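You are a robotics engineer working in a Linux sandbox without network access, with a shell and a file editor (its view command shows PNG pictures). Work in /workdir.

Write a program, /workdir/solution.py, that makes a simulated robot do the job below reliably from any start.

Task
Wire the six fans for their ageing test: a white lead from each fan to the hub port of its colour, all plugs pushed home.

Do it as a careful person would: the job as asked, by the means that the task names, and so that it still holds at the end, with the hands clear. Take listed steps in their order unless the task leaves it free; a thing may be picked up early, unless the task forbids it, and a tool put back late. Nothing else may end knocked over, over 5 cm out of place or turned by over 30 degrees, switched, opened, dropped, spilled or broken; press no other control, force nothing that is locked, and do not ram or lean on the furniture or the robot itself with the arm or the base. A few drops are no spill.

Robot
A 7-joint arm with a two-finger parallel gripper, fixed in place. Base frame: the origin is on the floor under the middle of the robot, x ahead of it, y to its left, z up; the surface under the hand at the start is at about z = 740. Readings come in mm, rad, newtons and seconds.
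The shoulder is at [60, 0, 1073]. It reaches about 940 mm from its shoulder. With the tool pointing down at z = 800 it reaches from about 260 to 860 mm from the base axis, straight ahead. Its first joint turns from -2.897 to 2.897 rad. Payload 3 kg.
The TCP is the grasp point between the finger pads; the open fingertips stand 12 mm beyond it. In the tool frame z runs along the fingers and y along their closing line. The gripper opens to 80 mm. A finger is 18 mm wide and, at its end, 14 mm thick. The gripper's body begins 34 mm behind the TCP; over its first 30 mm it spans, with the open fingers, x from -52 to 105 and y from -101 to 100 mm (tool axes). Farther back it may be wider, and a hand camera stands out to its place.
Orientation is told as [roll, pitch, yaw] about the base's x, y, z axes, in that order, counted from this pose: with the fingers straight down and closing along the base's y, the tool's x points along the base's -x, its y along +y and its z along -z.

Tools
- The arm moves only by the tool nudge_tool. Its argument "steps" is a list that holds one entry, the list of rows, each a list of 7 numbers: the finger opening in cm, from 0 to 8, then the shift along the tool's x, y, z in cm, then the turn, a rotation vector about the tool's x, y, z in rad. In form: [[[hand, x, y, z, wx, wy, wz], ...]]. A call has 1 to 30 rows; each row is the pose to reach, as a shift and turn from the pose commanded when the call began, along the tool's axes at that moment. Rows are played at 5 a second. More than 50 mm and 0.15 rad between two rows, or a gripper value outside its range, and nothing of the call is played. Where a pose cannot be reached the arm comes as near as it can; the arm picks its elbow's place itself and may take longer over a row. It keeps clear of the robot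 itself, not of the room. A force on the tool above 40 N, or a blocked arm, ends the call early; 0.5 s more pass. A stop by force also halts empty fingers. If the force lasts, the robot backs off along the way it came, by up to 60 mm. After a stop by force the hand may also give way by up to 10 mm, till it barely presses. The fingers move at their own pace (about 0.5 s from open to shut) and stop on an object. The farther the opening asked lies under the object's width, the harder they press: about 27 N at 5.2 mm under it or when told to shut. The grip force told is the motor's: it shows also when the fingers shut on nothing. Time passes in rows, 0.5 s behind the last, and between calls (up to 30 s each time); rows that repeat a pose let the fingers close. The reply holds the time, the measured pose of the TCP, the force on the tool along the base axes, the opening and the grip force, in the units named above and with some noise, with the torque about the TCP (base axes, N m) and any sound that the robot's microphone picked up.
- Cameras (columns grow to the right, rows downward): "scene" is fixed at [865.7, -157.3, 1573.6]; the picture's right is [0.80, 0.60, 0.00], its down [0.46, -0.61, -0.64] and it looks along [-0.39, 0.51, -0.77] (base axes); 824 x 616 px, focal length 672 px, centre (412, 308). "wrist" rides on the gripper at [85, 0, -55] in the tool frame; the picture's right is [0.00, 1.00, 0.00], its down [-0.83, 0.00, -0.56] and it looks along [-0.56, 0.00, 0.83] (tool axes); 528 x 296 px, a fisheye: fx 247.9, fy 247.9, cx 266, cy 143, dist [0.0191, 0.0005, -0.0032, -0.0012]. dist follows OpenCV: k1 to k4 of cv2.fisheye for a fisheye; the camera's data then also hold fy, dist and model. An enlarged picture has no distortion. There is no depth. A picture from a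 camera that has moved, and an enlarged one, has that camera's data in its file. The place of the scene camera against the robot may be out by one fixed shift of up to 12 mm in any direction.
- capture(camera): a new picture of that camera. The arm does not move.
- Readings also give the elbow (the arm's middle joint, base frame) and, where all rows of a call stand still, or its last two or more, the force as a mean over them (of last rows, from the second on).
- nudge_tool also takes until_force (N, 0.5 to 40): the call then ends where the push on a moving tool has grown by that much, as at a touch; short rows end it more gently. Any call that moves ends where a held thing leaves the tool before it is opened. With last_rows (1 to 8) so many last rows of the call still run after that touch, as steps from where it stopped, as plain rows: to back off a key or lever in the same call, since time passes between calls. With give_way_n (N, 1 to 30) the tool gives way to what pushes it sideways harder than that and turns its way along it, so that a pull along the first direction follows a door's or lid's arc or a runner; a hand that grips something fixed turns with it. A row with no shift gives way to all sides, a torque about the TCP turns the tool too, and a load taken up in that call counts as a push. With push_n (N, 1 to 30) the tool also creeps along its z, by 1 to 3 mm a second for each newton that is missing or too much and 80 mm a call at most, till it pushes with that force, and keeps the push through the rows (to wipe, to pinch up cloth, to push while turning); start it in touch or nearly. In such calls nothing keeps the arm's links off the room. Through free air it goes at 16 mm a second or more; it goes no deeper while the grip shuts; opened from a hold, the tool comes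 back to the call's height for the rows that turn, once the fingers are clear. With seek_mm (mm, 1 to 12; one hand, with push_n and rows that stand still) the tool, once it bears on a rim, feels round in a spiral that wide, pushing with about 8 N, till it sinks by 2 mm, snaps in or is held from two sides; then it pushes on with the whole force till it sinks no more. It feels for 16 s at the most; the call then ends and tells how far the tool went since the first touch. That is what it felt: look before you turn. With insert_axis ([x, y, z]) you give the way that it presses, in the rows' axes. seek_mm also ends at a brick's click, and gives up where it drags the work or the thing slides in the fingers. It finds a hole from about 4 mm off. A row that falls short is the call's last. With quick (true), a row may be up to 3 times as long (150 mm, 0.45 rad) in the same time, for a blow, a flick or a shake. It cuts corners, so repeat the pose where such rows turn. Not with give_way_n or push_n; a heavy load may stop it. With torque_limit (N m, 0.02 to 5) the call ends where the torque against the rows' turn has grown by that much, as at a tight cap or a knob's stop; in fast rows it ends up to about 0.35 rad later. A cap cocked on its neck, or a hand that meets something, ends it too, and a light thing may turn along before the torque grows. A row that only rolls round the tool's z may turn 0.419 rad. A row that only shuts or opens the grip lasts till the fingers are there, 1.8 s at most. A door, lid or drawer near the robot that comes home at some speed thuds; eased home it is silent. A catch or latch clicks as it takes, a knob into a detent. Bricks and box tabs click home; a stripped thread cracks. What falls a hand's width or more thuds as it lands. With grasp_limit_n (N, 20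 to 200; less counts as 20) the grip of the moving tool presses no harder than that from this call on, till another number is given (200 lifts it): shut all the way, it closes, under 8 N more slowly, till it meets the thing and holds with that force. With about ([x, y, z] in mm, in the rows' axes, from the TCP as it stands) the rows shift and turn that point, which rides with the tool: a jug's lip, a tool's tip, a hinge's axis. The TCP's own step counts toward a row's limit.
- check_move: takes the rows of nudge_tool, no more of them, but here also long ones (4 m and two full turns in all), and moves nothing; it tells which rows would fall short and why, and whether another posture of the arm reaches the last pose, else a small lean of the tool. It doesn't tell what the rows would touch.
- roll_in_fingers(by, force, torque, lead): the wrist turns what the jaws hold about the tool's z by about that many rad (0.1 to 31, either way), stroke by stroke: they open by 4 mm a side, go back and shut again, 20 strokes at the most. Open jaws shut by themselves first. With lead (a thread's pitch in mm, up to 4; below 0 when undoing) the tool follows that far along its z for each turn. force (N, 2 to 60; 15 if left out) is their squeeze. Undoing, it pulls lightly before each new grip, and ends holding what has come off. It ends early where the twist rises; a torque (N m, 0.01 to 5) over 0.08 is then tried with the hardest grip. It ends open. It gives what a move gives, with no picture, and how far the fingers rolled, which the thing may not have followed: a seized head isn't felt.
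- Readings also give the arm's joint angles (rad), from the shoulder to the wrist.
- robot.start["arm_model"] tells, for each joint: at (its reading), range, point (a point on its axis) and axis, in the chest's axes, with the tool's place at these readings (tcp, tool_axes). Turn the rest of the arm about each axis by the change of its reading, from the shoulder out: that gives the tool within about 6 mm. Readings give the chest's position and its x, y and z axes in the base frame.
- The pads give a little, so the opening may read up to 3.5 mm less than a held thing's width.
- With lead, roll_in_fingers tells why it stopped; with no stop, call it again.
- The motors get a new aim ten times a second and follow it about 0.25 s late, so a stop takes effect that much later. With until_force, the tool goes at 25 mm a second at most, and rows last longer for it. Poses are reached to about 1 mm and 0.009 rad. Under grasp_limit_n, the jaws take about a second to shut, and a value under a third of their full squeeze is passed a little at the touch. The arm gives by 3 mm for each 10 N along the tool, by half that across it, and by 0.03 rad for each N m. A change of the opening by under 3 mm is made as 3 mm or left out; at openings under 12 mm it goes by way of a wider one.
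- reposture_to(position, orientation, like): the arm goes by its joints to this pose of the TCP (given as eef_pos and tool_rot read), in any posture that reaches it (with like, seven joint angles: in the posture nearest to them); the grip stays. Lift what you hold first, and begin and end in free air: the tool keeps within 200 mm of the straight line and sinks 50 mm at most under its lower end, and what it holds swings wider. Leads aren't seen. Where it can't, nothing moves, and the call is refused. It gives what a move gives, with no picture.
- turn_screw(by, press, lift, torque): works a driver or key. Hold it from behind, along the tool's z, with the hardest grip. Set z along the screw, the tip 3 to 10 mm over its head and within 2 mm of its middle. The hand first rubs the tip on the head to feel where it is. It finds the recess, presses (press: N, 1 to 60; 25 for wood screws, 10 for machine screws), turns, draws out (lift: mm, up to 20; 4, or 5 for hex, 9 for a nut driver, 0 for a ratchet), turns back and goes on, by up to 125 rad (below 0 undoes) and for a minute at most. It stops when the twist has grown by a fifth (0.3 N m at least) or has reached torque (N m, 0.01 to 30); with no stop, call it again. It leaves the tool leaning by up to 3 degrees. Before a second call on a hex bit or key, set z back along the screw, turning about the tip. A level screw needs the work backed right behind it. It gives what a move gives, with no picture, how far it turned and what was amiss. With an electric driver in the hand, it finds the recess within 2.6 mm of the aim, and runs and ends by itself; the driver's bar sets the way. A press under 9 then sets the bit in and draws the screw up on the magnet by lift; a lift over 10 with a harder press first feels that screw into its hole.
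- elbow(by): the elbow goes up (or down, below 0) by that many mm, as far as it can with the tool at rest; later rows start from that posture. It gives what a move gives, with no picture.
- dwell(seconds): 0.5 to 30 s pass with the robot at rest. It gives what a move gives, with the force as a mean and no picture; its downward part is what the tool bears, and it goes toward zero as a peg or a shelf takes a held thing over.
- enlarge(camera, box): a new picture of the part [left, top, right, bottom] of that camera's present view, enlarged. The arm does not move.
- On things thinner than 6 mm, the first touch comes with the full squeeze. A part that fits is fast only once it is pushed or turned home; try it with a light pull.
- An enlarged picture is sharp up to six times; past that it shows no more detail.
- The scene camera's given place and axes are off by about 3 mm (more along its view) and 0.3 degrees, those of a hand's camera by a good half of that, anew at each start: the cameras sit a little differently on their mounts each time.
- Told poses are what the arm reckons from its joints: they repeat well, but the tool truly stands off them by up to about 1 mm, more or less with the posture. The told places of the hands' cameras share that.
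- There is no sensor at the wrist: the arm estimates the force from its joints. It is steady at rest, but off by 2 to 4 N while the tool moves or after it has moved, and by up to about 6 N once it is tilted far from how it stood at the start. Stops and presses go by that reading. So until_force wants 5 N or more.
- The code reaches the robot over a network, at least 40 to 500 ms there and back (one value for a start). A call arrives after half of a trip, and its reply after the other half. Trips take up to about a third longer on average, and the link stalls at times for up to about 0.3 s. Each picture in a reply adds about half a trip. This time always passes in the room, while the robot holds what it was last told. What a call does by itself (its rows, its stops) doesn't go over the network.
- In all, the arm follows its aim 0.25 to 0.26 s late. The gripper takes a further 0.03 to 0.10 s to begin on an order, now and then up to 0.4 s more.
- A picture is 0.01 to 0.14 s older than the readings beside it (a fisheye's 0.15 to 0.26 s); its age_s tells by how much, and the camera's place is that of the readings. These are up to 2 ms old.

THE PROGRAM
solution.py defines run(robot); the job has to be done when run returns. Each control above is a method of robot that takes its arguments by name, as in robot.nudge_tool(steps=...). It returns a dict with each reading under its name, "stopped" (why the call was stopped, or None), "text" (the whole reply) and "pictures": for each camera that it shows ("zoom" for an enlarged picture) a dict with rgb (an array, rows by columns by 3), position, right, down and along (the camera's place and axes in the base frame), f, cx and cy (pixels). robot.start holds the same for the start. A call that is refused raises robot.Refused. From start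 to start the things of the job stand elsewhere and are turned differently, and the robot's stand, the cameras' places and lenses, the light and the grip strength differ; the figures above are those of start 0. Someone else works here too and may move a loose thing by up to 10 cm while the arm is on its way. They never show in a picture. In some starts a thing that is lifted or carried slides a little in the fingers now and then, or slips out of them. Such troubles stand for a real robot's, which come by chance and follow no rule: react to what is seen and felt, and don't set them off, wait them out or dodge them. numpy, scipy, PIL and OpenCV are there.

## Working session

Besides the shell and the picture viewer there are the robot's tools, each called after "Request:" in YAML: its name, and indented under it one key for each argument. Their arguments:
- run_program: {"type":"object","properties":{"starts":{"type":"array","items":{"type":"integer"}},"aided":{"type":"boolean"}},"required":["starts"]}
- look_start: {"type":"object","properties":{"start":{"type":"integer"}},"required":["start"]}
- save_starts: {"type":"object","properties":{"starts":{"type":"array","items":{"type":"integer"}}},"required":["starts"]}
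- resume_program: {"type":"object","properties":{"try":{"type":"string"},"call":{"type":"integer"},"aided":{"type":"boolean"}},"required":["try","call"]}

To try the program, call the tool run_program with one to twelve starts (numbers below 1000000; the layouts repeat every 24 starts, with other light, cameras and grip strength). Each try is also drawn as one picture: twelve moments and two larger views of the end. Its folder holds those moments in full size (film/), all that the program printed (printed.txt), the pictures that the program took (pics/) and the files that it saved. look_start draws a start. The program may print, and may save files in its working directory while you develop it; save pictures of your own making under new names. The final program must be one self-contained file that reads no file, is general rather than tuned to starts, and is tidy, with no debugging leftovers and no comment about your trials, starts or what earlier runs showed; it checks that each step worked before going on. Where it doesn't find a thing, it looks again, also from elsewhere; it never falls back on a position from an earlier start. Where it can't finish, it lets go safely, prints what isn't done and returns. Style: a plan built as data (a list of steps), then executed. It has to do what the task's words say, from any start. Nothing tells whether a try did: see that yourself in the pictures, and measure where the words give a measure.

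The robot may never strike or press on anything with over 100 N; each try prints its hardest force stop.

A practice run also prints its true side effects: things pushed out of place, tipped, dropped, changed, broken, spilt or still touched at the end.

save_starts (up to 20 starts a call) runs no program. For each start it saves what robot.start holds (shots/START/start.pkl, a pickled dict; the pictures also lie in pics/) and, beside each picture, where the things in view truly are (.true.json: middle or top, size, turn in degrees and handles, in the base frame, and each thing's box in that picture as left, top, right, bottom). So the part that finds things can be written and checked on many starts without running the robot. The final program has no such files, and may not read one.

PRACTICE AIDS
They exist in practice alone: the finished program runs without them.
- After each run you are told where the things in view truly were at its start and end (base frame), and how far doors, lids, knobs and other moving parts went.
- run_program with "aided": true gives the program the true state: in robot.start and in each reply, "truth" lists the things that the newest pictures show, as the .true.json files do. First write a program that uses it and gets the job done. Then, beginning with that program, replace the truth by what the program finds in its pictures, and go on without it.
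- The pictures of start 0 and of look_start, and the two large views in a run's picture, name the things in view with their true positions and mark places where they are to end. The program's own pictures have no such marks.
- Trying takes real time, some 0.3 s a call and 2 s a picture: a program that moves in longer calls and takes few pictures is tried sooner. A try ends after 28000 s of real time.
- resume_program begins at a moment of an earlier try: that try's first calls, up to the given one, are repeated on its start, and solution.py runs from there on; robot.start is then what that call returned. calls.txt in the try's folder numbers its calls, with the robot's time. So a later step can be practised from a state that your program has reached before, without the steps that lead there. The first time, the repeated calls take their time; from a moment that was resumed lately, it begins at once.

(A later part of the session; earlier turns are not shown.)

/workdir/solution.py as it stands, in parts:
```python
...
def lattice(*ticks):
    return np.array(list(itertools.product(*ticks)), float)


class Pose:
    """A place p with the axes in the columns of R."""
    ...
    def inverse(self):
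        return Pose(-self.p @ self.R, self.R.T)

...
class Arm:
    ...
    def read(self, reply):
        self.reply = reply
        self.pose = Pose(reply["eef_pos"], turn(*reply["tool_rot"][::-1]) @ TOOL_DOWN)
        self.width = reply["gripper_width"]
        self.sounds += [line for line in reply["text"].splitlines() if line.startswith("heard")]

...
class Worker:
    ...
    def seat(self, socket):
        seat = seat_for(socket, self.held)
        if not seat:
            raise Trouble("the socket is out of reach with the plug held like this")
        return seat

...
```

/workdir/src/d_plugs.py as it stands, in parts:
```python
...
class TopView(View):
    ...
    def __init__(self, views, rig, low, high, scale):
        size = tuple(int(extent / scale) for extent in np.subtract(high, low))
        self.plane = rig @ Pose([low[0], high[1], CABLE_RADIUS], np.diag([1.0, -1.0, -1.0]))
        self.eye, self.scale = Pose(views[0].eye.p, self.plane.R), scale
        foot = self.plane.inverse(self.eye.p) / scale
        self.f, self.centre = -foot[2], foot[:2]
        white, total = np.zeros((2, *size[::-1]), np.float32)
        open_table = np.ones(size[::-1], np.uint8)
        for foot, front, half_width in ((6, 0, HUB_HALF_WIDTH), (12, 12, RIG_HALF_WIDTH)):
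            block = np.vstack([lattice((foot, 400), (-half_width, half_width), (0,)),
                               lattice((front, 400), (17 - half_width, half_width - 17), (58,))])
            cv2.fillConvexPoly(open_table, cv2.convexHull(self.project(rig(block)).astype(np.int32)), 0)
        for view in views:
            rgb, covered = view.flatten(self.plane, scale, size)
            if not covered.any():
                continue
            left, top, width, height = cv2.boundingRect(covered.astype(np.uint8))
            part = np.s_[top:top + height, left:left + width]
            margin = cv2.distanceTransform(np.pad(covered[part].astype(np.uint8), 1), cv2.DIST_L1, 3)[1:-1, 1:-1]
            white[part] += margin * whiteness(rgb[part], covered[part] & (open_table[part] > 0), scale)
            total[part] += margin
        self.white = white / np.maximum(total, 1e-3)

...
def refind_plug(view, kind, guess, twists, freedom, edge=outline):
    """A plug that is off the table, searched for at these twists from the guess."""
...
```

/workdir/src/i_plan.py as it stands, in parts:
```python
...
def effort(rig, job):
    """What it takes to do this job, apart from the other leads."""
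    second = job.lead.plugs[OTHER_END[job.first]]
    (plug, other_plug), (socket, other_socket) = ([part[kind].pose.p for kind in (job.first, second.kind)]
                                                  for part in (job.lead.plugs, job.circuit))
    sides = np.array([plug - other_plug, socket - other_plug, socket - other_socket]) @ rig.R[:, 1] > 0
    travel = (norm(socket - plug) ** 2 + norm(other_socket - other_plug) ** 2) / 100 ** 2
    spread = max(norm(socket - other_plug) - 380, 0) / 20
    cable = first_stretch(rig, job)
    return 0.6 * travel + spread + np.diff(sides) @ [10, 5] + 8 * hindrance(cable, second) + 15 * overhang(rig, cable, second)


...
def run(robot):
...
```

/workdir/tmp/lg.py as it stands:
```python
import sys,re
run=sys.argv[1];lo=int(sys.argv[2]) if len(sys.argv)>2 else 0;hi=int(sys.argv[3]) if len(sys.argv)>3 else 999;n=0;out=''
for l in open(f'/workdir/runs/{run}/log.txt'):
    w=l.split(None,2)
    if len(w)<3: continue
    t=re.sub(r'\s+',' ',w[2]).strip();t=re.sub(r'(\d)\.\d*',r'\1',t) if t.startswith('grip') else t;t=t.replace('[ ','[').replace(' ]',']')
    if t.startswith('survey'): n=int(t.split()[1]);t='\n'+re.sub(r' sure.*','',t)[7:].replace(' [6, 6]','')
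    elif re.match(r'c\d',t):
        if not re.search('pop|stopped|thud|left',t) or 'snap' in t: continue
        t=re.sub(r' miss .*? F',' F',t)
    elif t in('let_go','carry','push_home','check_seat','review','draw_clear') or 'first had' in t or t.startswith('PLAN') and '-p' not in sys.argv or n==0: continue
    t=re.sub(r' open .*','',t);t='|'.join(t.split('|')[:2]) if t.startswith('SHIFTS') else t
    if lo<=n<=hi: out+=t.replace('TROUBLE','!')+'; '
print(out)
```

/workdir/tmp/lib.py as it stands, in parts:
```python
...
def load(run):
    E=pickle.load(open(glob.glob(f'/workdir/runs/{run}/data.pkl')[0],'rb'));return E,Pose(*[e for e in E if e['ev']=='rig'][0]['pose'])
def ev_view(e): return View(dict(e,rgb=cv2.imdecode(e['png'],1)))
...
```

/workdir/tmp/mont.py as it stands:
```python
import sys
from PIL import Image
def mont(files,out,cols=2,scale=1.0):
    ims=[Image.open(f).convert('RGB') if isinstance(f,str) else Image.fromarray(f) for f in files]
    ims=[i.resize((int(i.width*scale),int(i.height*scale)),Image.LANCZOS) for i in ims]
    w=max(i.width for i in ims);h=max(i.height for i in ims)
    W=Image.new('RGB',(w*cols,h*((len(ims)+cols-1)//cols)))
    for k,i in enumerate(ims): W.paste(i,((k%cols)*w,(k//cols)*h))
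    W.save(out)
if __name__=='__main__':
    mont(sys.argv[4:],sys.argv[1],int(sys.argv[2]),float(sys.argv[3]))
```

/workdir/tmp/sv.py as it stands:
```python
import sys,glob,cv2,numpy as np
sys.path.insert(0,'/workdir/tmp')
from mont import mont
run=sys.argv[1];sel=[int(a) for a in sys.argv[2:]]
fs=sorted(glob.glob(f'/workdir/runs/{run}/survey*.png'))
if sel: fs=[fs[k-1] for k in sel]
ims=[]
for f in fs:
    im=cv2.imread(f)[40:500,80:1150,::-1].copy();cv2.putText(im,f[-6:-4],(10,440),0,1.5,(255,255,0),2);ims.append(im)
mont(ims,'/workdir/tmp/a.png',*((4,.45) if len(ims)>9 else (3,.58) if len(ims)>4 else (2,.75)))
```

View /workdir/tmp/a.png

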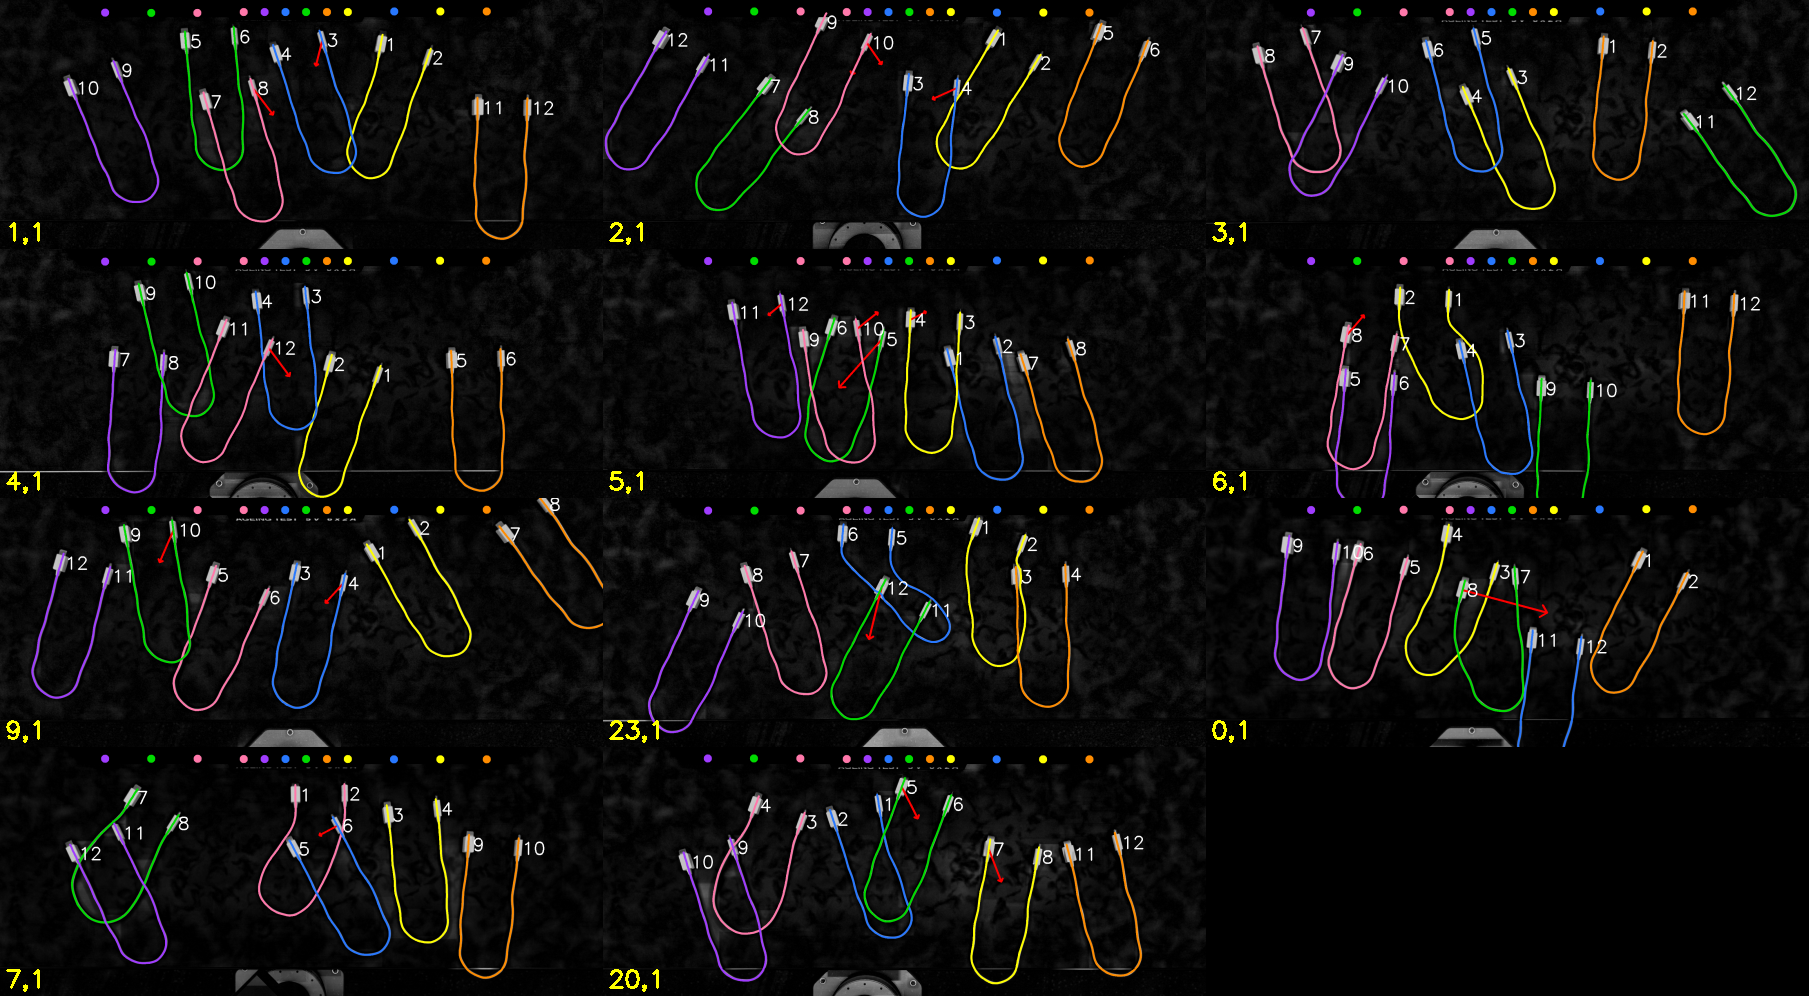

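```bash
cd /workdir && sed -i 's/((6, 0, HUB_HALF_WIDTH)/((4, 0, HUB_HALF_WIDTH)/' src/d_plugs.py && sed -i 's/return 0.6 \* travel + spread/return travel + spread/' src/i_plan.py && python tmp/t46.py 011_start{3,5,6},1 010_start{0,7},1 && cat > tmp/t47.py <<'E'
exec(open('/workdir/tmp/lib.py').read())
from multiprocessing import Pool
def one(run):
    E,rig=load(run);out=[]
    for e in E:
        if e.get('ctx')=='check_seat':
            v=ev_view(e);k,c,p=e['socket'];seat=Pose(p,rig.R)@Pose([-13,0,0])
            s=refind_plug(v,k,seat,lattice(range(-9,4),range(-2,3),*[(0,)]*4),(3,1,.3,.02,.03,.1));d=seat.inverse@s.pose
            out.append((run[9:],e['call'],k[0]+c[:3],round(float(d.p[0]),1),round(float(np.degrees(d.yaw)),1),round(float(s.match),2)))
    return out
R=sum(Pool(2).map(one,sys.argv[1:]),[]);print(len(R),np.percentile([r[3:] for r in R],[2,50,98],axis=0).T.tolist());print([r for r in R if r[3]<-1.5 or abs(r[4])>2 or r[5]<.8])
E
python tmp/t47.py 011_start{1,2,3,4,5,6,23}; cat src/[a-z]_*.py > solution.py; python -c "import solution"
```

```text
3,1 0.4s yel:f-173 yel:r-257 M:r205 gre:r-18 gre:f60 blu:r44 blu:f126 ora:f-322 ora:r-391 pin:r335 pin:f415 pur:f280 pur:r205 [5 b0 1s]
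5,1 0.4s M:f-20 M:r29 blu:f-87 blu:r-169 yel:r-104 yel:f-20 gre:r29 gre:f115 ora:f-214 ora:r-294 M:r200 M:r71 pin:f162 pin:r71 pur:f283 pur:r200 [3 b0 1s] [7 b0 1s] [3 b0 1s] [5 b0 1s]
6,1 0.3s M:r-13 M:r183 gre:f175 gre:r91 yel:f-68 yel:r-151 ora:f-313 ora:r-397 blu:r-13 blu:f69 M:f266 pur:f269 pur:r185 pin:r183 pin:f266 [1 b0 1s] [9 b0 1s] [2 b0 1s]
0,1 0.3s ora:f-234 ora:r-310 yel:r12 yel:f94 M:f67 pin:r166 pin:f246 gre:r-23 gre:f67 pur:f367 pur:r283 blu:f-51 blu:r-134 [8 b0 1s]
7,1 0.2s pin:f1 pin:r-83 M:r-71 yel:f-158 yel:r-242 blu:f3 blu:r-71 gre:f280 gre:r209 ora:f-296 ora:r-380 pur:r304 pur:f380 [10 b71 1s]
189 [[-0.724, 0.0, 0.7], [-0.424, 0.0, 0.7240000000000009], [0.99, 1.0, 1.0]]
[('2', 822, 'ryel', -0.7, -2.2, 1.0), ('2', 843, 'fpin', 0.0, 2.6, 1.0), ('2', 849, 'rgre', -0.2, 2.9, 1.0), ('5', 532, 'rgre', -1.7, 0.4, 0.37), ('5', 897, 'rora', 0.2, 0.6, 0.74), ('5', 910, 'rora', 0.2, 0.5, 0.74)]
```

Request:
run_program:
  starts: [1,2,5,9,12,13,15,16]
  aided: true

```text
start 1: the program ran to its end; ended at 581 s after 490 calls; force stops 0; side effects: none; picture: runs/012_start1/film.png
truly, at the start (base frame, mm): test lead middle [614.0, -164.0, 742.0]; flat plug middle [756.0, -181.0, 744.0], turned -114.0 degrees; round plug middle [722.0, -258.0, 745.0], turned -114.0 degrees; test lead middle [437.0, -298.0, 742.0]; flat plug middle [577.0, -327.0, 744.0], turned -119.0 degrees; round plug middle [536.0, -401.0, 745.0], turned -119.0 degrees; test lead middle [542.0, -322.0, 743.0]; flat plug middle [674.0, -377.0, 744.0], turned -130.0 degrees; round plug middle [620.0, -442.0, 745.0], turned -130.0 degrees; test lead middle [408.0, -444.0, 743.0]; flat plug middle [549.0, -470.0, 744.0], turned -117.0 degrees; round plug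 middle [510.0, -543.0, 745.0], turned -119.0 degrees; test lead middle [333.0, -509.0, 743.0]; flat plug middle [433.0, -610.0, 744.0], turned -146.0 degrees; round plug middle [359.0, -650.0, 745.0], turned -154.0 degrees; test lead middle [114.0, -583.0, 742.0]
truly, at the end (base frame, mm): test lead middle [617.0, -310.0, 770.0]; flat plug middle [592.0, -488.0, 782.0], turned -135.0 degrees; round plug middle [788.0, -293.0, 782.0], turned -135.0 degrees; test lead middle [565.0, -339.0, 759.0]; flat plug middle [618.0, -463.0, 782.0], turned -135.0 degrees; round plug middle [675.0, -406.0, 782.0], turned -135.0 degrees; test lead middle [573.0, -379.0, 761.0]; flat plug middle [542.0, -539.0, 782.0], turned -135.0 degrees; round plug middle [731.0, -349.0, 782.0], turned -135.0 degrees; test lead middle [406.0, -494.0, 757.0]; flat plug middle [567.0, -513.0, 782.0], turned -135.0 degrees; round plug middle [434.0, -646.0, 782.0], turned -135.0 degrees; test lead middle [347.0, -549.0, 758.0]; flat plug middle [491.0, -590.0, 782.0], turned -135.0 degrees; round plug middle [378.0, -703.0, 782.0], turned -135.0 degrees; test lead middle [337.0, -577.0, 762.0]
T740.1 M R M S All six fans are wired. real 774 s, 490 calls

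start 2: the program ran to its end; ended at 743 s after 626 calls; force stops 0; side effects: none; picture: runs/012_start2/film.png
truly, at the start (base frame, mm): test lead middle [457.0, 306.0, 742.0]; flat plug middle [596.0, 273.0, 744.0], turned -121.0 degrees; round plug middle [553.0, 200.0, 745.0], turned -121.0 degrees; test lead middle [383.0, 146.0, 743.0]; flat plug middle [516.0, 94.0, 744.0], turned -128.0 degrees; round plug middle [464.0, 29.0, 746.0], turned -128.0 degrees; test lead middle [485.0, 18.0, 742.0]; flat plug middle [626.0, -2.0, 744.0], turned -115.0 degrees; round plug middle [591.0, -78.0, 745.0], turned -115.0 degrees; test lead middle [382.0, -175.0, 742.0]; flat plug middle [522.0, -147.0, 744.0], turned -96.0 degrees; round plug middle [513.0, -230.0, 745.0], turned -96.0 degrees; test lead middle [459.0, -262.0, 743.0]; flat plug middle [597.0, -295.0, 744.0], turned -120.0 degrees; round plug middle [556.0, -368.0, 745.0], turned -121.0 degrees; test lead middle [466.0, -466.0, 742.0]
truly, at the end (base frame, mm): test lead middle [490.0, 28.0, 762.0]; flat plug middle [614.0, -40.0, 782.0], turned -90.0 degrees; round plug middle [614.0, 40.0, 782.0], turned -90.0 degrees; test lead middle [524.0, -1.0, 780.0]; flat plug middle [614.0, -148.0, 782.0], turned -90.0 degrees; round plug middle [614.0, 119.0, 782.0], turned -87.0 degrees; test lead middle [527.0, 60.0, 762.0]; flat plug middle [614.0, -76.0, 782.0], turned -90.0 degrees; round plug middle [614.0, 200.0, 782.0], turned -90.0 degrees; test lead middle [486.0, -198.0, 758.0]; flat plug middle [614.0, -112.0, 782.0], turned -90.0 degrees; round plug middle [614.0, -300.0, 782.0], turned -90.0 degrees; test lead middle [483.0, -298.0, 757.0]; flat plug middle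 [614.0, -220.0, 781.0], turned -90.0 degrees; round plug middle [614.0, -380.0, 782.0], turned -90.0 degrees; test lead middle [497.0, -320.0, 762.0]
T740.4 M R M R S M S a plug is not home. All six fans are wired. real 1035 s, 626 calls

start 5: the program ran to its end; ended at 1275 s after 1232 calls; force stops 0; side effects: none; picture: runs/012_start5/film.png
truly, at the start (base frame, mm): test lead middle [381.0, 438.0, 742.0]; flat plug middle [425.0, 573.0, 744.0], turned -35.0 degrees; round plug middle [494.0, 525.0, 745.0], turned -35.0 degrees; test lead middle [439.0, 317.0, 743.0]; flat plug middle [478.0, 455.0, 745.0], turned -37.0 degrees; round plug middle [555.0, 404.0, 745.0], turned -36.0 degrees; test lead middle [433.0, 329.0, 744.0]; flat plug middle [527.0, 435.0, 744.0], turned -62.0 degrees; round plug middle [573.0, 360.0, 746.0], turned -56.0 degrees; test lead middle [558.0, 227.0, 742.0]; flat plug middle [631.0, 350.0, 744.0], turned -48.0 degrees; round plug middle [688.0, 288.0, 745.0], turned -48.0 degrees; test lead middle [597.0, 118.0, 743.0]; flat plug middle [631.0, 257.0, 745.0], turned -31.0 degrees; round plug middle [704.0, 214.0, 745.0], turned -31.0 degrees; test lead middle [688.0, 21.0, 742.0]
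truly, at the end (base frame, mm): test lead middle [478.0, 426.0, 760.0]; flat plug middle [604.0, 476.0, 782.0], turned -45.0 degrees; round plug middle [547.0, 533.0, 782.0], turned -45.0 degrees; test lead middle [496.0, 485.0, 763.0]; flat plug middle [630.0, 451.0, 782.0], turned -45.0 degrees; round plug middle [434.0, 646.0, 782.0], turned -45.0 degrees; test lead middle [507.0, 439.0, 760.0]; flat plug middle [680.0, 400.0, 782.0], turned -45.0 degrees; round plug middle [491.0, 590.0, 782.0], turned -43.0 degrees; test lead middle [722.0, 194.0, 761.0]; flat plug middle [706.0, 375.0, 782.0], turned -45.0 degrees; round plug middle [901.0, 180.0, 782.0], turned -45.0 degrees; test lead middle [636.0, 264.0, 757.0]; flat plug middle [655.0, 426.0, 782.0], turned -45.0 degrees; round plug middle [788.0, 293.0, 782.0], turned -45.0 degrees; test lead middle [699.0, 197.0, 758.0]
T740.6 Mx2 Sx4 M Sx2 a plug is not home. Sx2 a plug is not home. the plug is not seen where it was. NOROOMx2 S NOROOM M the plug is not seen where it was. R the arm fell short of its goal (None).x3 S a plug is not home. S M R All six fans are wired. real 1901 s, 1232 calls

start 9: the program ran to its end; ended at 757 s after 675 calls; force stops 0; side effects: none; picture: runs/012_start9/film.png
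truly, at the start (base frame, mm): test lead middle [137.0, 658.0, 742.0]; flat plug middle [235.0, 762.0, 744.0], turned -61.0 degrees; round plug middle [276.0, 689.0, 745.0], turned -61.0 degrees; test lead middle [299.0, 583.0, 743.0]; flat plug middle [347.0, 720.0, 744.0], turned -35.0 degrees; round plug middle [411.0, 667.0, 745.0], turned -38.0 degrees; test lead middle [298.0, 465.0, 743.0]; flat plug middle [405.0, 563.0, 744.0], turned -64.0 degrees; round plug middle [441.0, 472.0, 745.0], turned -69.0 degrees; test lead middle [415.0, 357.0, 742.0]; flat plug middle [507.0, 466.0, 744.0], turned -57.0 degrees; round plug middle [553.0, 396.0, 745.0], turned -57.0 degrees; test lead middle [628.0, 257.0, 742.0]; flat plug middle [622.0, 400.0, 744.0], turned -15.0 degrees; round plug middle [704.0, 378.0, 745.0], turned -15.0 degrees; test lead middle [829.0, 120.0, 742.0]
truly, at the end (base frame, mm): test lead middle [349.0, 585.0, 771.0]; flat plug middle [523.0, 557.0, 782.0], turned -45.0 degrees; round plug middle [328.0, 753.0, 782.0], turned -45.0 degrees; test lead middle [395.0, 519.0, 764.0]; flat plug middle [574.0, 506.0, 782.0], turned -45.0 degrees; round plug middle [384.0, 696.0, 782.0], turned 134.0 degrees; test lead middle [375.0, 528.0, 760.0]; flat plug middle [498.0, 583.0, 782.0], turned -45.0 degrees; round plug middle [441.0, 639.0, 782.0], turned -45.0 degrees; test lead middle [524.0, 375.0, 758.0]; flat plug middle [549.0, 532.0, 782.0], turned -45.0 degrees; round plug middle [682.0, 399.0, 782.0], turned -45.0 degrees; test lead middle [586.0, 311.0, 757.0]; flat plug middle [625.0, 456.0, 782.0], turned -45.0 degrees; round plug middle [738.0, 343.0, 782.0], turned -45.0 degrees; test lead middle [614.0, 301.0, 761.0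]
T740.9 M S M R Sx3 a plug is not home. Sx2 All six fans are wired. real 1007 s, 675 calls

start 12: the program ran to its end; ended at 856 s after 593 calls; force stops 0; side effects: none; picture: runs/012_start12/film.png
truly, at the start (base frame, mm): test lead middle [205.0, 646.0, 742.0]; flat plug middle [271.0, 773.0, 744.0], turned -45.0 degrees; round plug middle [331.0, 714.0, 745.0], turned -45.0 degrees; test lead middle [254.0, 389.0, 740.0]; flat plug middle [317.0, 517.0, 744.0], turned -43.0 degrees; round plug middle [378.0, 460.0, 745.0], turned -43.0 degrees; test lead middle [382.0, 346.0, 743.0]; flat plug middle [475.0, 453.0, 744.0], turned -54.0 degrees; round plug middle [520.0, 383.0, 745.0], turned -59.0 degrees; test lead middle [450.0, 412.0, 742.0]; flat plug middle [528.0, 522.0, 744.0], turned -58.0 degrees; round plug middle [588.0, 464.0, 745.0], turned -53.0 degrees; test lead middle [636.0, 250.0, 744.0]; flat plug middle [690.0, 377.0, 744.0], turned -39.0 degrees; round plug middle [756.0, 324.0, 745.0], turned -39.0 degrees; test lead middle [547.0, 228.0, 742.0]
truly, at the end (base frame, mm): test lead middle [351.0, 586.0, 773.0]; flat plug middle [523.0, 557.0, 782.0], turned -45.0 degrees; round plug middle [328.0, 752.0, 782.0], turned -45.0 degrees; test lead middle [404.0, 522.0, 773.0]; flat plug middle [574.0, 506.0, 782.0], turned -45.0 degrees; round plug middle [385.0, 696.0, 782.0], turned -45.0 degrees; test lead middle [380.0, 523.0, 758.0]; flat plug middle [498.0, 583.0, 782.0], turned -45.0 degrees; round plug middle [441.0, 639.0, 782.0], turned -45.0 degrees; test lead middle [519.0, 380.0, 759.0]; flat plug middle [549.0, 532.0, 782.0], turned -45.0 degrees; round plug middle [682.0, 399.0,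 782.0], turned -45.0 degrees; test lead middle [585.0, 315.0, 757.0]; flat plug middle [625.0, 455.0, 782.0], turned -45.0 degrees; round plug middle [738.0, 342.0, 782.0], turned -45.0 degrees; test lead middle [610.0, 306.0, 761.0]
T739.3 S M R S a plug is not home. R Sx2 All six fans are wired. real 990 s, 593 calls

start 13: the program ran to its end; ended at 532 s after 498 calls; force stops 1, the hardest at 40 N; side effects: none; picture: runs/012_start13/film.png
truly, at the start (base frame, mm): test lead middle [50.0, 602.0, 741.0]; flat plug middle [108.0, 733.0, 744.0], turned -41.0 degrees; round plug middle [172.0, 678.0, 745.0], turned -41.0 degrees; test lead middle [165.0, 629.0, 743.0]; flat plug middle [275.0, 712.0, 744.0], turned -68.0 degrees; round plug middle [307.0, 634.0, 745.0], turned -68.0 degrees; test lead middle [255.0, 615.0, 742.0]; flat plug middle [380.0, 684.0, 744.0], turned -78.0 degrees; round plug middle [398.0, 602.0, 745.0], turned -78.0 degrees; test lead middle [341.0, 452.0, 743.0]; flat plug middle [425.0, 569.0, 744.0], turned -51.0 degrees; round plug middle [473.0, 502.0, 745.0], turned -59.0 degrees; test lead middle [432.0, 404.0, 743.0]; flat plug middle [557.0, 472.0, 744.0], turned -73.0 degrees; round plug middle [575.0, 390.0, 745.0], turned -80.0 degrees; test lead middle [646.0, 217.0, 742.0]
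truly, at the end (base frame, mm): test lead middle [306.0, 595.0, 760.0]; flat plug middle [427.0, 654.0, 782.0], turned -45.0 degrees; round plug middle [371.0, 710.0, 782.0], turned -45.0 degrees; test lead middle [345.0, 625.0, 771.0]; flat plug middle [503.0, 577.0, 782.0], turned -45.0 degrees; round plug middle [314.0, 767.0, 782.0], turned -45.0 degrees; test lead middle [303.0, 661.0, 761.0]; flat plug middle [452.0, 628.0, 782.0], turned -45.0 degrees; round plug middle [258.0, 823.0, 782.0], turned -45.0 degrees; test lead middle [447.0, 464.0, 759.0]; flat plug middle [478.0, 603.0, 782.0], turned -45.0 degrees; round plug middle [611.0, 470.0, 782.0], turned -45.0 degrees; test lead middle [506.0, 397.0, 758.0]; flat plug middle [554.0, 526.0, 782.0], turned -45.0 degrees; round plug middle [668.0, 413.0, 782.0], turned -45.0 degrees; test lead middle [543.0, 372.0, 761.0]
T740.0 M R the arm fell short of its goal (stopped in row 5: the force on the tool passed its limit at 40 N (the readings are from after the stop); the commanded pose is now the measured one). S All six fans are wired. real 805 s, 498 calls

start 15: the program ran to its end; ended at 593 s after 533 calls; force stops 0; side effects: none; picture: runs/012_start15/film.png
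truly, at the start (base frame, mm): test lead middle [133.0, 502.0, 742.0]; flat plug middle [163.0, 641.0, 744.0], turned -30.0 degrees; round plug middle [237.0, 600.0, 745.0], turned -30.0 degrees; test lead middle [214.0, 338.0, 738.0]; flat plug middle [286.0, 460.0, 745.0], turned -48.0 degrees; round plug middle [342.0, 398.0, 746.0], turned -48.0 degrees; test lead middle [312.0, 484.0, 742.0]; flat plug middle [439.0, 548.0, 744.0], turned -81.0 degrees; round plug middle [454.0, 466.0, 745.0], turned -81.0 degrees; test lead middle [413.0, 336.0, 742.0]; flat plug middle [519.0, 432.0, 744.0], turned -65.0 degrees; round plug middle [555.0, 355.0, 745.0], turned -65.0 degrees; test lead middle [546.0, 241.0, 742.0]; flat plug middle [643.0, 345.0, 744.0], turned -60.0 degrees; round plug middle [685.0, 272.0, 745.0], turned -60.0 degrees; test lead middle [553.0, 110.0, 743.0]
truly, at the end (base frame, mm): test lead middle [315.0, 547.0, 774.0]; flat plug middle [488.0, 522.0, 782.0], turned -45.0 degrees; round plug middle [293.0, 717.0, 782.0], turned -45.0 degrees; test lead middle [370.0, 491.0, 773.0]; flat plug middle [539.0, 471.0, 782.0], turned -45.0 degrees; round plug middle [349.0, 661.0, 782.0], turned -45.0 degrees; test lead middle [332.0, 506.0, 760.0]; flat plug middle [462.0, 548.0, 782.0], turned -45.0 degrees; round plug middle [406.0, 604.0, 782.0], turned -45.0 degrees; test lead middle [485.0, 343.0, 758.0]; flat plug middle [513.0, 497.0, 782.0], turned -45.0 degrees; round plug middle [646.0, 364.0, 782.0], turned -45.0 degrees; test lead middle [558.0, 268.0, 758.0]; flat plug middle [590.0, 420.0, 782.0], turned -45.0 degrees; round plug middle [703.0, 307.0, 782.0], turned -45.0 degrees; test lead middle [577.0, 267.0, 762.0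]
T740.4 Mx2 R Sx3 All six fans are wired. real 820 s, 533 calls

start 16: the program ran to its end; ended at 775 s after 550 calls; force stops 1, the hardest at 40 N; side effects: none; picture: runs/012_start16/film.png
truly, at the start (base frame, mm): test lead middle [572.0, 420.0, 742.0]; flat plug middle [709.0, 382.0, 744.0], turned -123.0 degrees; round plug middle [664.0, 312.0, 745.0], turned -123.0 degrees; test lead middle [425.0, 90.0, 742.0]; flat plug middle [567.0, 102.0, 744.0], turned -102.0 degrees; round plug middle [550.0, 20.0, 746.0], turned -102.0 degrees; test lead middle [551.0, 8.0, 743.0]; flat plug middle [655.0, 107.0, 744.0], turned -64.0 degrees; round plug middle [692.0, 31.0, 745.0], turned -65.0 degrees; test lead middle [547.0, -86.0, 743.0]; flat plug middle [668.0, -25.0, 744.0], turned -73.0 degrees; round plug middle [693.0, -103.0, 745.0], turned -81.0 degrees; test lead middle [472.0, -145.0, 743.0]; flat plug middle [606.0, -97.0, 744.0], turned -87.0 degrees; round plug middle [610.0, -181.0, 745.0], turned -87.0 degrees; test lead middle [566.0, -292.0, 742.0]
truly, at the end (base frame, mm): test lead middle [614.0, 166.0, 771.0]; flat plug middle [714.0, 24.0, 782.0], turned -90.0 degrees; round plug middle [714.0, 300.0, 782.0], turned -90.0 degrees; test lead middle [585.0, -111.0, 759.0]; flat plug middle [714.0, -12.0, 782.0], turned -90.0 degrees; round plug middle [714.0, -200.0, 781.0], turned -90.0 degrees; test lead middle [606.0, 54.0, 759.0]; flat plug middle [714.0, 60.0, 782.0], turned -90.0 degrees; round plug middle [714.0, 140.0, 782.0], turned -90.0 degrees; test lead middle [640.0, 57.0, 766.0]; flat plug middle [714.0, -48.0, 782.0], turned -90.0 degrees; round plug middle [714.0, 220.0, 782.0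], turned -90.0 degrees; test lead middle [631.0, -127.0, 766.0]; flat plug middle [714.0, -120.0, 782.0], turned -90.0 degrees; round plug middle [714.0, -280.0, 782.0], turned -91.0 degrees; test lead middle [597.0, -222.0, 758.0]
T740.4 the arm fell short of its goal (stopped in row 17: the force on the tool passed its limit at 40 N (the readings are from after the stop); the commanded pose is now the measured one). the arm fell short of its goal (stopped in row 6: the held thing left the tool; the commanded pose is now the measured one). S M the fingers came down on something. S All six fans are wired. real 1129 s, 550 calls
```

```bash
cd /workdir && for s in 13 16; do grep -B7 -A3 'c[0-9].*passed its limit' runs/012_start$s/log.txt | cut -c12-170 | sed 's/  */ /g'; echo; done; python tmp/lg.py 012_start16; python tmp/lg.py 012_start5
```

```text
take round purple
draw_clear
SHIFTS 24 plug [-69 77] | 11 b131 [-124 93] | 12 b143 [-132 78] | 13 b155 [-133 85]
 grip [-181.9 147.9 12. ] [ 0. 0. -34.4] open 13.0 stretch 530
 c310 until_force tcp [-181.6 148.1 15.2] [ 0.2 -0.1 -34.5] miss [0.3 0.2 0.2] F [ 1.6 -1.2 -1.3] w 12.4 0.0 
 c311 until_force tcp [-181.4 148.1 12.5] [ 0.2 -0.1 -34.5] miss [0.5 0.2 0.5] F [-0.3 -0.7 0.1] w 12.4 0.2 
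 c312 tcp [-181.4 148.1 12.5] [ 0.2 -0.1 -34.5] miss [0.4 0.1 0.5] F [-0.4 -0.8 0.1] w 1.5 41.9 
 c313 plug [-201. 149.3 7.8] [ 0.2 -0.2 -34.5] miss [40.7 -3.2 4. ] F [ 0.8 -0.4 -1.3] w 1.3 42.0 stopped in row 5: the force on the tool passed its
TROUBLE draw_clear the arm fell short of its goal (stopped in row 5: the force on the tool passed its limit at 40 N (the readings are from after the stop); the
let_go
survey 13 [6, 6] sure [167, 167, 151, 151, 211, 179] len [484, 400, 488, 488, 452, 456]

make_way round
draw_clear
SHIFTS 17 plug [-34 -73] | 15 b35 [-134 63] | 15 b0 [-128 43] | 17 b47 [ -57 -139]
 grip [-65.8 -78.6 12. ] [0. 0. 6.4] open 13.0 stretch 530
 c43 until_force tcp [-65.6 -78.2 15.4] [-0.1 -0.1 6.4] miss [0.2 0.4 0.4] F [ 0.9 0.4 -1.6] w 12.5 0.1 
 c44 until_force tcp [-65.3 -79.1 12.2] [-0.1 -0.1 6.4] miss [ 0.5 -0.5 0.2] F [-0.2 0.7 -1.1] w 12.5 0.0 
 c45 tcp [-65.4 -79. 12.2] [-0.2 -0.1 6.4] miss [ 0.3 -0.3 0.2] F [-0.2 0.7 -0.9] w 2.2 21.9 
 c46 plug [-152.6 39.9 10. ] [-0.1 -0.3 45.9] miss [ 2. -1.3 6.2] F [-0.7 1.9 -0.8] w 2.2 22.2 stopped in row 17: the force on the tool passed its li
TROUBLE draw_clear the arm fell short of its goal (stopped in row 17: the force on the tool passed its limit at 40 N (the readings are from after the stop); th
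let_go
survey 3 [6, 6] sure [61, 74, 120, 182, 61, 177] len [456, 460, 460, 456, 456, 460]


1; feel_table; c25 until_force tcp [-121.5 180.1 12.3] [0.1 -5.5 -0.3] F [-1. -1.4 -0.1] w 12.5 0.1 stopped in row 15: TOUCH; TABLE 740.36; 
2; make_way round; SHIFTS 17 plug [-34 -73] | 15 b35 [-134 63] ; grip [-65 -78 12] [0 0 6]; c46 plug [-152.6 39.9 10.] [-0.1 -0.3 45.9] F [-0.7 1.9 -0.8] w 2.2 22.2 stopped in row 17: the force on the tool passed its limit at 40 N (the readings are from a; ! draw_clear the arm fell short of its goal (stopped in row 17: the force on the tool passed its limit at 40 N (the readings are from after the stop); the commanded pose is now the measured one); 
3; take flat orange; grip [-54 -176 14] [-0 -11 21]; 
4; take round orange; grip [-24 -250 14] [0 -17 3]; 
5; take flat yellow; grip [-137 -46 13] [-0 -5 10]; c124 plug [-113.5 -59.9 62.2] [-0. -0.2 6.9] F [-0.6 1.4 -2.3] w 0.0 16.5 stopped in row 6: the held thing left the tool; ! carry the arm fell short of its goal (stopped in row 6: the held thing left the tool; the commanded pose is now the measured one); 
6; take flat yellow; grip [-131 -47 13] [0 -5 11]; 
7 [6, 5]; take round yellow; SHIFTS 13 plug [-124 -110] | 8 b71 [-120 -182] ; grip [-198 -149 12] [0 0 -12]; 
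8; take round yellow; grip [-102 -143 13] [-0 -5 40]; 
9; make_way flat; SHIFTS 17 plug [-71 135] | 7 b0 [-138 269] ; grip [-71 134 12] [0 0 26]; 
10; make_way round; SHIFTS 17 plug [-35 58] | 11 b47 [-79 55] ; grip [-78 30 14] [0 -21 31]; c245 until_force tcp [-78.1 30.4 23.2] [-0.1 -21.6 31.8] F [-2.6 1.2 1.8] w 13.2 0.1 stopped in row 5: TOUCH; ! shut_on the fingers came down on something; 
11; take flat green; grip [-60 7 14] [0 -11 9]; 
12; take round green; SHIFTS 13 plug [-195 56] | 10 b0 [-247 -5] ; grip [-190 46 15] [0 0 79]; 
13; take round green; grip [-257 -3 13] [-0 -5 136]; 
14; take round blue; grip [-181 100 13] [0 -5 -13]; SLID 4.2 3.8; 
15; take flat blue; grip [-200 192 13] [0 -5 79]; 
16; take round pink; grip [-171 61 13] [0 -5 -177]; 
17; take flat pink; grip [-131 257 13] [0 -5 43]; 
18; take round purple; grip [-65 346 13] [-0 -5 -32]; 
19; take flat purple; grip [-19 417 13] [0 -5 -33]; 
20; inspect; stand_back; 

1; feel_table; c25 until_force tcp [-201.6 99.9 12.1] [-0.1 -5.8 -0.2] F [-0.3 -1.2 1.8] w 13.0 0.0 stopped in row 14: TOUCH; TABLE 740.56; 
2; make_way flat; SHIFTS 25 plug [-83 -19] | 4 b0 [-70 -45] ; grip [-83 -18 12] [0 0 -2]; 
3; make_way round; SHIFTS 11 plug [-117 30] | 7 b0 [-199 103] ; grip [-116 30 12] [0 0 -11]; 
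4; take flat blue; SHIFTS 16 plug [-149 -86] | 8 b0 [-206 -141] ; grip [-148 -85 15] [0 0 13]; 
5; take flat blue; grip [-207 -138 13] [0 -5 -4]; 
6; take round blue; grip [-130 -166 13] [0 -5 -14]; 
7; take flat yellow; grip [-160 -213 13] [0 -5 17]; 
8; take round yellow; grip [-142 -235 13] [0 -5 34]; 
9; take round orange; SHIFTS 20 plug [-93 -61] | 16 b0 [-115 -41] ; grip [-92 -61 15] [0 0 17]; 
10; take round orange; SHIFTS 26 plug [-114 -40] | 9 b47 [-166 -69] ; grip [-152 -64 12] [0 0 29]; 
11; take round orange; grip [-175 -60 14] [0 -17 52]; 
12; take flat orange; grip [-69 -46 13] [-0 -5 19]; 
13; take flat green; grip [-100 117 13] [0 -5 -17]; SLID 1.6 0.2; 
14; take round green; SHIFTS 6 plug [-194 106] | 8 b0 [-149 100] ; grip [-193 105 15] [0 0 53]; 
15; take round green; grip [-151 97 13] [0 -5 53]; 
16; make_way flat; SHIFTS 29 plug [-71 284] | 4 b0 [-90 393] ; grip [-70 284 12] [0 0 9]; 
17; take round purple; grip [-102 71 13] [-0 -5 9]; 
18; take flat purple; SHIFTS 13 plug [-86 181] | 5 b0 [-66 141] ; grip [-86 180 15] [0 0 -2]; 
19; take flat purple; grip [-68 143 13] [0 -5 -14]; 
20; take round pink; SHIFTS 33 plug [-56 198] | 6 b47 [-129 228] ; grip [-99 191 12] [0 0 6]; c499 plug [-172.1 225. 4.7] [0. 0.1 6.] F [-0.1 1. 4.7] w 1.6 28.9 heard: pop; inspect; NOT HOME round green False; ! inspect a plug is not home; 
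21; take round green; SHIFTS 13 plug [-60 271] | 9 b95 [-132 191] ; grip [-130 214 12] [0 0 50]; 
22; take round green; grip [-133 197 13] [0 -5 29]; SLID 1.4 -3.4; 
23; take round pink; SHIFTS 34 plug [-82 315] | 5 b35 [-140 301] ; grip [-106 291 13] [0 -11 43]; 
24; take round pink; grip [-142 303 13] [0 -5 57]; 
25; take flat pink; grip [-93 389 13] [0 -5 26]; 
26; inspect; NOT HOME round orange False; ! inspect a plug is not home; 
27; take round orange; ! take the plug is not seen where it was; 
28 [6, 5]; take round orange; SHIFTS 12 plug [-33 -367] | 6 b35 [-59 -316] ; ! take the fingers have no room at the plug or along its cable; 
29; take round orange; SHIFTS 13 plug [-7 -364] | 8 b59 [-67 -313] ; ! take the fingers have no room at the plug or along its cable; 
30; take round orange; SHIFTS 13 plug [-7 -353] | 8 b47 [-56 -320] ; grip [-185 -212 12] [0 0 -68]; c797 plug [-214.3 -138.3 5.9] [0.1 0. -68.1] F [0.8 0.5 5.2] w 1.6 29.0 heard: pop; inspect; 
31; take round orange; SHIFTS 5 plug [-34 -260] | 51 b323 [-42 -214] ; draw_out round; grip [-17 -250 50] [-0 -17 0]; c850 plug [-32.9 -249.5 41.6] [-0.2 -0. 0.1] F [1.7 0.1 1.8] w 9.7 28.9 heard: pop; ! take the fingers have no room at the plug or along its cable; lay_down; 
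32; make_way round; SHIFTS 7 plug [-36 -260] | 8 b35 [-125 -354] ; grip [-70 -253 13] [0 -11 -17]; 
33; take round yellow; ! take the plug is not seen where it was; 
34; take round yellow; grip [-99 -259 13] [0 -5 44]; SLID 5.5 -0.5; 
35; ! review other leads lie differently now; 
36; take round orange; SHIFTS 1 plug [-32 -199] | 15 b35 [-94 -307]; grip [-63 -216 13] [-0 -11 22]; ! draw_clear the arm fell short of its goal (None); c959 tcp [-158.6 -7.5 421.] [0.2 17.1 -0.5] F [-0.1 0.2 -0.6] w 13.0 0.0 heard: pop; ! survey the arm fell short of its goal (None); inspect; ! check_seat the arm fell short of its goal (None); 
38; take round orange; SHIFTS 14 plug [-71 -289] | 5 b0 [-100 -342] ; grip [-67 -291 16] [0 -5 -29]; 
39; take round orange; grip [-105 -338 14] [-0 -17 -37]; 
40; inspect; NOT HOME round yellow False; ! inspect a plug is not home; 
41; take round yellow; SHIFTS 6 plug [-9 -264] | 5 b35 [-83 -237] ; grip [-39 -272 14] [0 -21 9]; 
42; draw_out round; grip [-17 -328 49] [-17 -16 5]; c1093 plug [-33.5 -330.6 42.5] [-17.3 -0. 0.] F [1.1 0.1 1.7] w 9.9 28.9 heard: pop; lay_down; 
43; make_way round; SHIFTS 8 plug [-90 -207] | 5 b0 [-113 -284] ; grip [-90 -206 12] [0 0 43]; 
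44; take round yellow; grip [-101 -331 13] [0 -5 -0]; SLID 1.4 0.8; 
45; ! review other leads lie differently now; 
46; take round orange; grip [-112 -278 14] [0 -17 13]; 
47; inspect; stand_back; 
```

```bash
cd /workdir && awk '/survey 36 /,/survey 38 /' runs/012_start5/log.txt | cut -c12-170 | sed 's/  */ /g'; grep PLAN runs/012_start5/log.txt | cut -c12-200 | head -5; python tmp/sv.py 012_start5 2 4 7 9 13 16 20 21 26 27 30 31 32 33 36 38 40 41 42 47
```

```text
survey 36 [6, 6] sure [157, 37, 37, 75, 75, 152] len [484, 480, 448, 404, 368, 480]
PLAN ora:r-200
take round orange
draw_clear
SHIFTS 1 plug [ -32 -199] | 15 b35 [ -94 -307]
 grip [ -63.5 -216.8 13.5] [ -0. -11.5 22.8] open 13.0 stretch 654
 c953 until_force tcp [ -63.3 -216.7 16.8] [ -0. -11.4 22.8] miss [0.2 0. 0.3] F [ 1.1 -0.6 1.3] w 12.8 0.1 
 c954 until_force tcp [ -63.3 -216.5 14. ] [ -0. -11.5 22.8] miss [0.2 0.3 0.5] F [ 0.6 -0.4 1. ] w 12.8 0.0 
 c955 tcp [ -63.3 -216.5 14. ] [ -0. -11.5 22.8] miss [0.1 0.2 0.4] F [ 0.5 -0.4 0.6] w 2.0 29.5 
 c956 plug [-122.1 -301. 6. ] [ 0. -0.2 -16.8] miss [4.9 4.3 2.3] F [11.9 7.7 4.2] w 1.8 29.2 
TROUBLE draw_clear the arm fell short of its goal (None)
let_go
 c959 tcp [-158.6 -7.5 421. ] [ 0.2 17.1 -0.5] miss [-3.7 -7.5 -1.4] F [-0.1 0.2 -0.6] w 13.0 0.0 heard: pop
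TROUBLE survey the arm fell short of its goal (None)
let_go
inspect
TROUBLE check_seat the arm fell short of its goal (None)
let_go
survey 38 [6, 6] sure [153, 32, 32, 68, 68, 149] len [488, 456, 480, 404, 492, 484]
PLAN M:f-20 M:r29 blu:f-88 blu:r-170 yel:r-104 yel:f-20 ora:f-214 ora:r-295 gre:r29 gre:f115 M:r200 M:r71 pin:f162 pin:r71 pur:f283 pur:r200
PLAN blu:f-141 blu:r-169 yel:f-214 yel:r-295 ora:r-63 ora:f-44 gre:f115 gre:r101 M:f283 pur:r71 pur:f162 pin:r200 pin:f283
PLAN ora:r-41 ora:f-46 gre:f115 gre:r101 M:f283 pur:r71 pur:f162 pin:r200 pin:f283
PLAN ora:r-58 ora:f-46 gre:f116 gre:r101 M:f283 pur:r71 pur:f162 pin:r201 pin:f283
PLAN gre:r100 M:f284 pur:r72 pur:f159 pin:r201 pin:f284Traceback (most recent call last):
  File "/workdir/tmp/sv.py", line 6, in <module>
    if sel: fs=[fs[k-1] for k in sel]
                ~~^^^^^
IndexError: list index out of range
```

View /workdir/tmp/a.png

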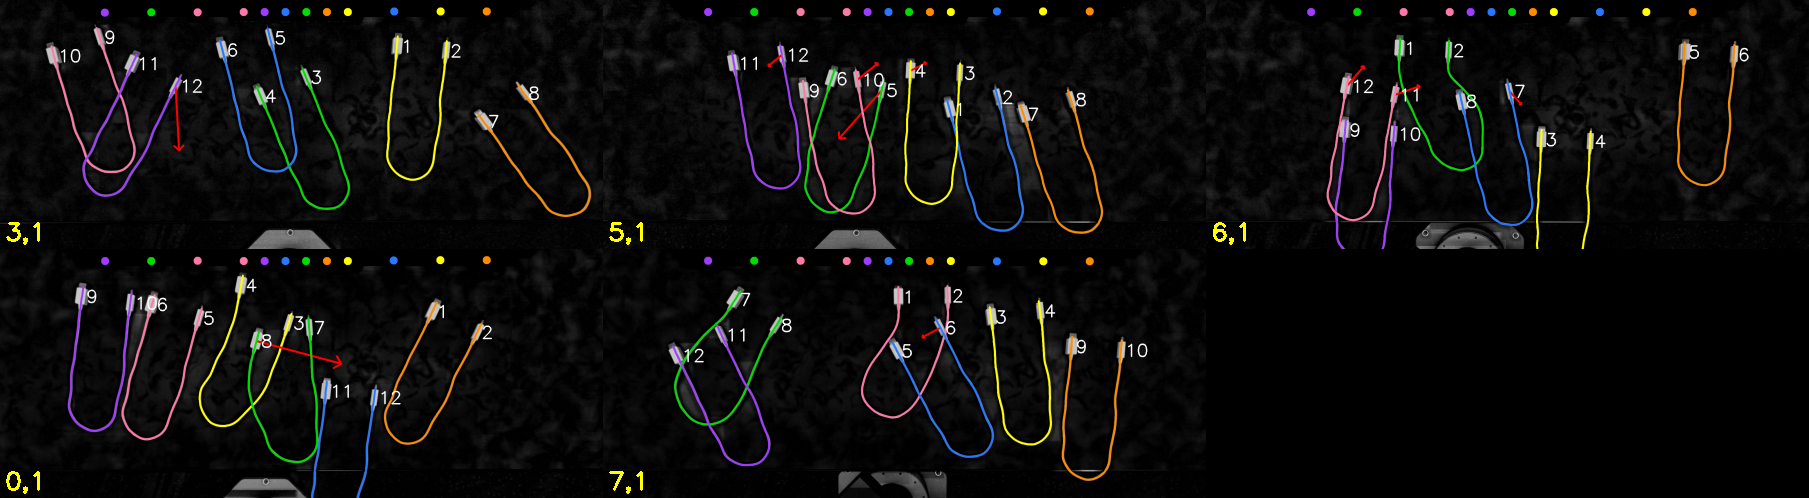

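```bash
cd /workdir && sed -i 's/if sel: fs=.*/if sel: fs=[f for f in fs if int(f[-6:-4]) in sel]/' tmp/sv.py && python tmp/sv.py 012_start5 4 7 9 13 16 20 21 26 27 30 31 32 33 36 38 40 41 42 45 47
```

```text
(no output)
```

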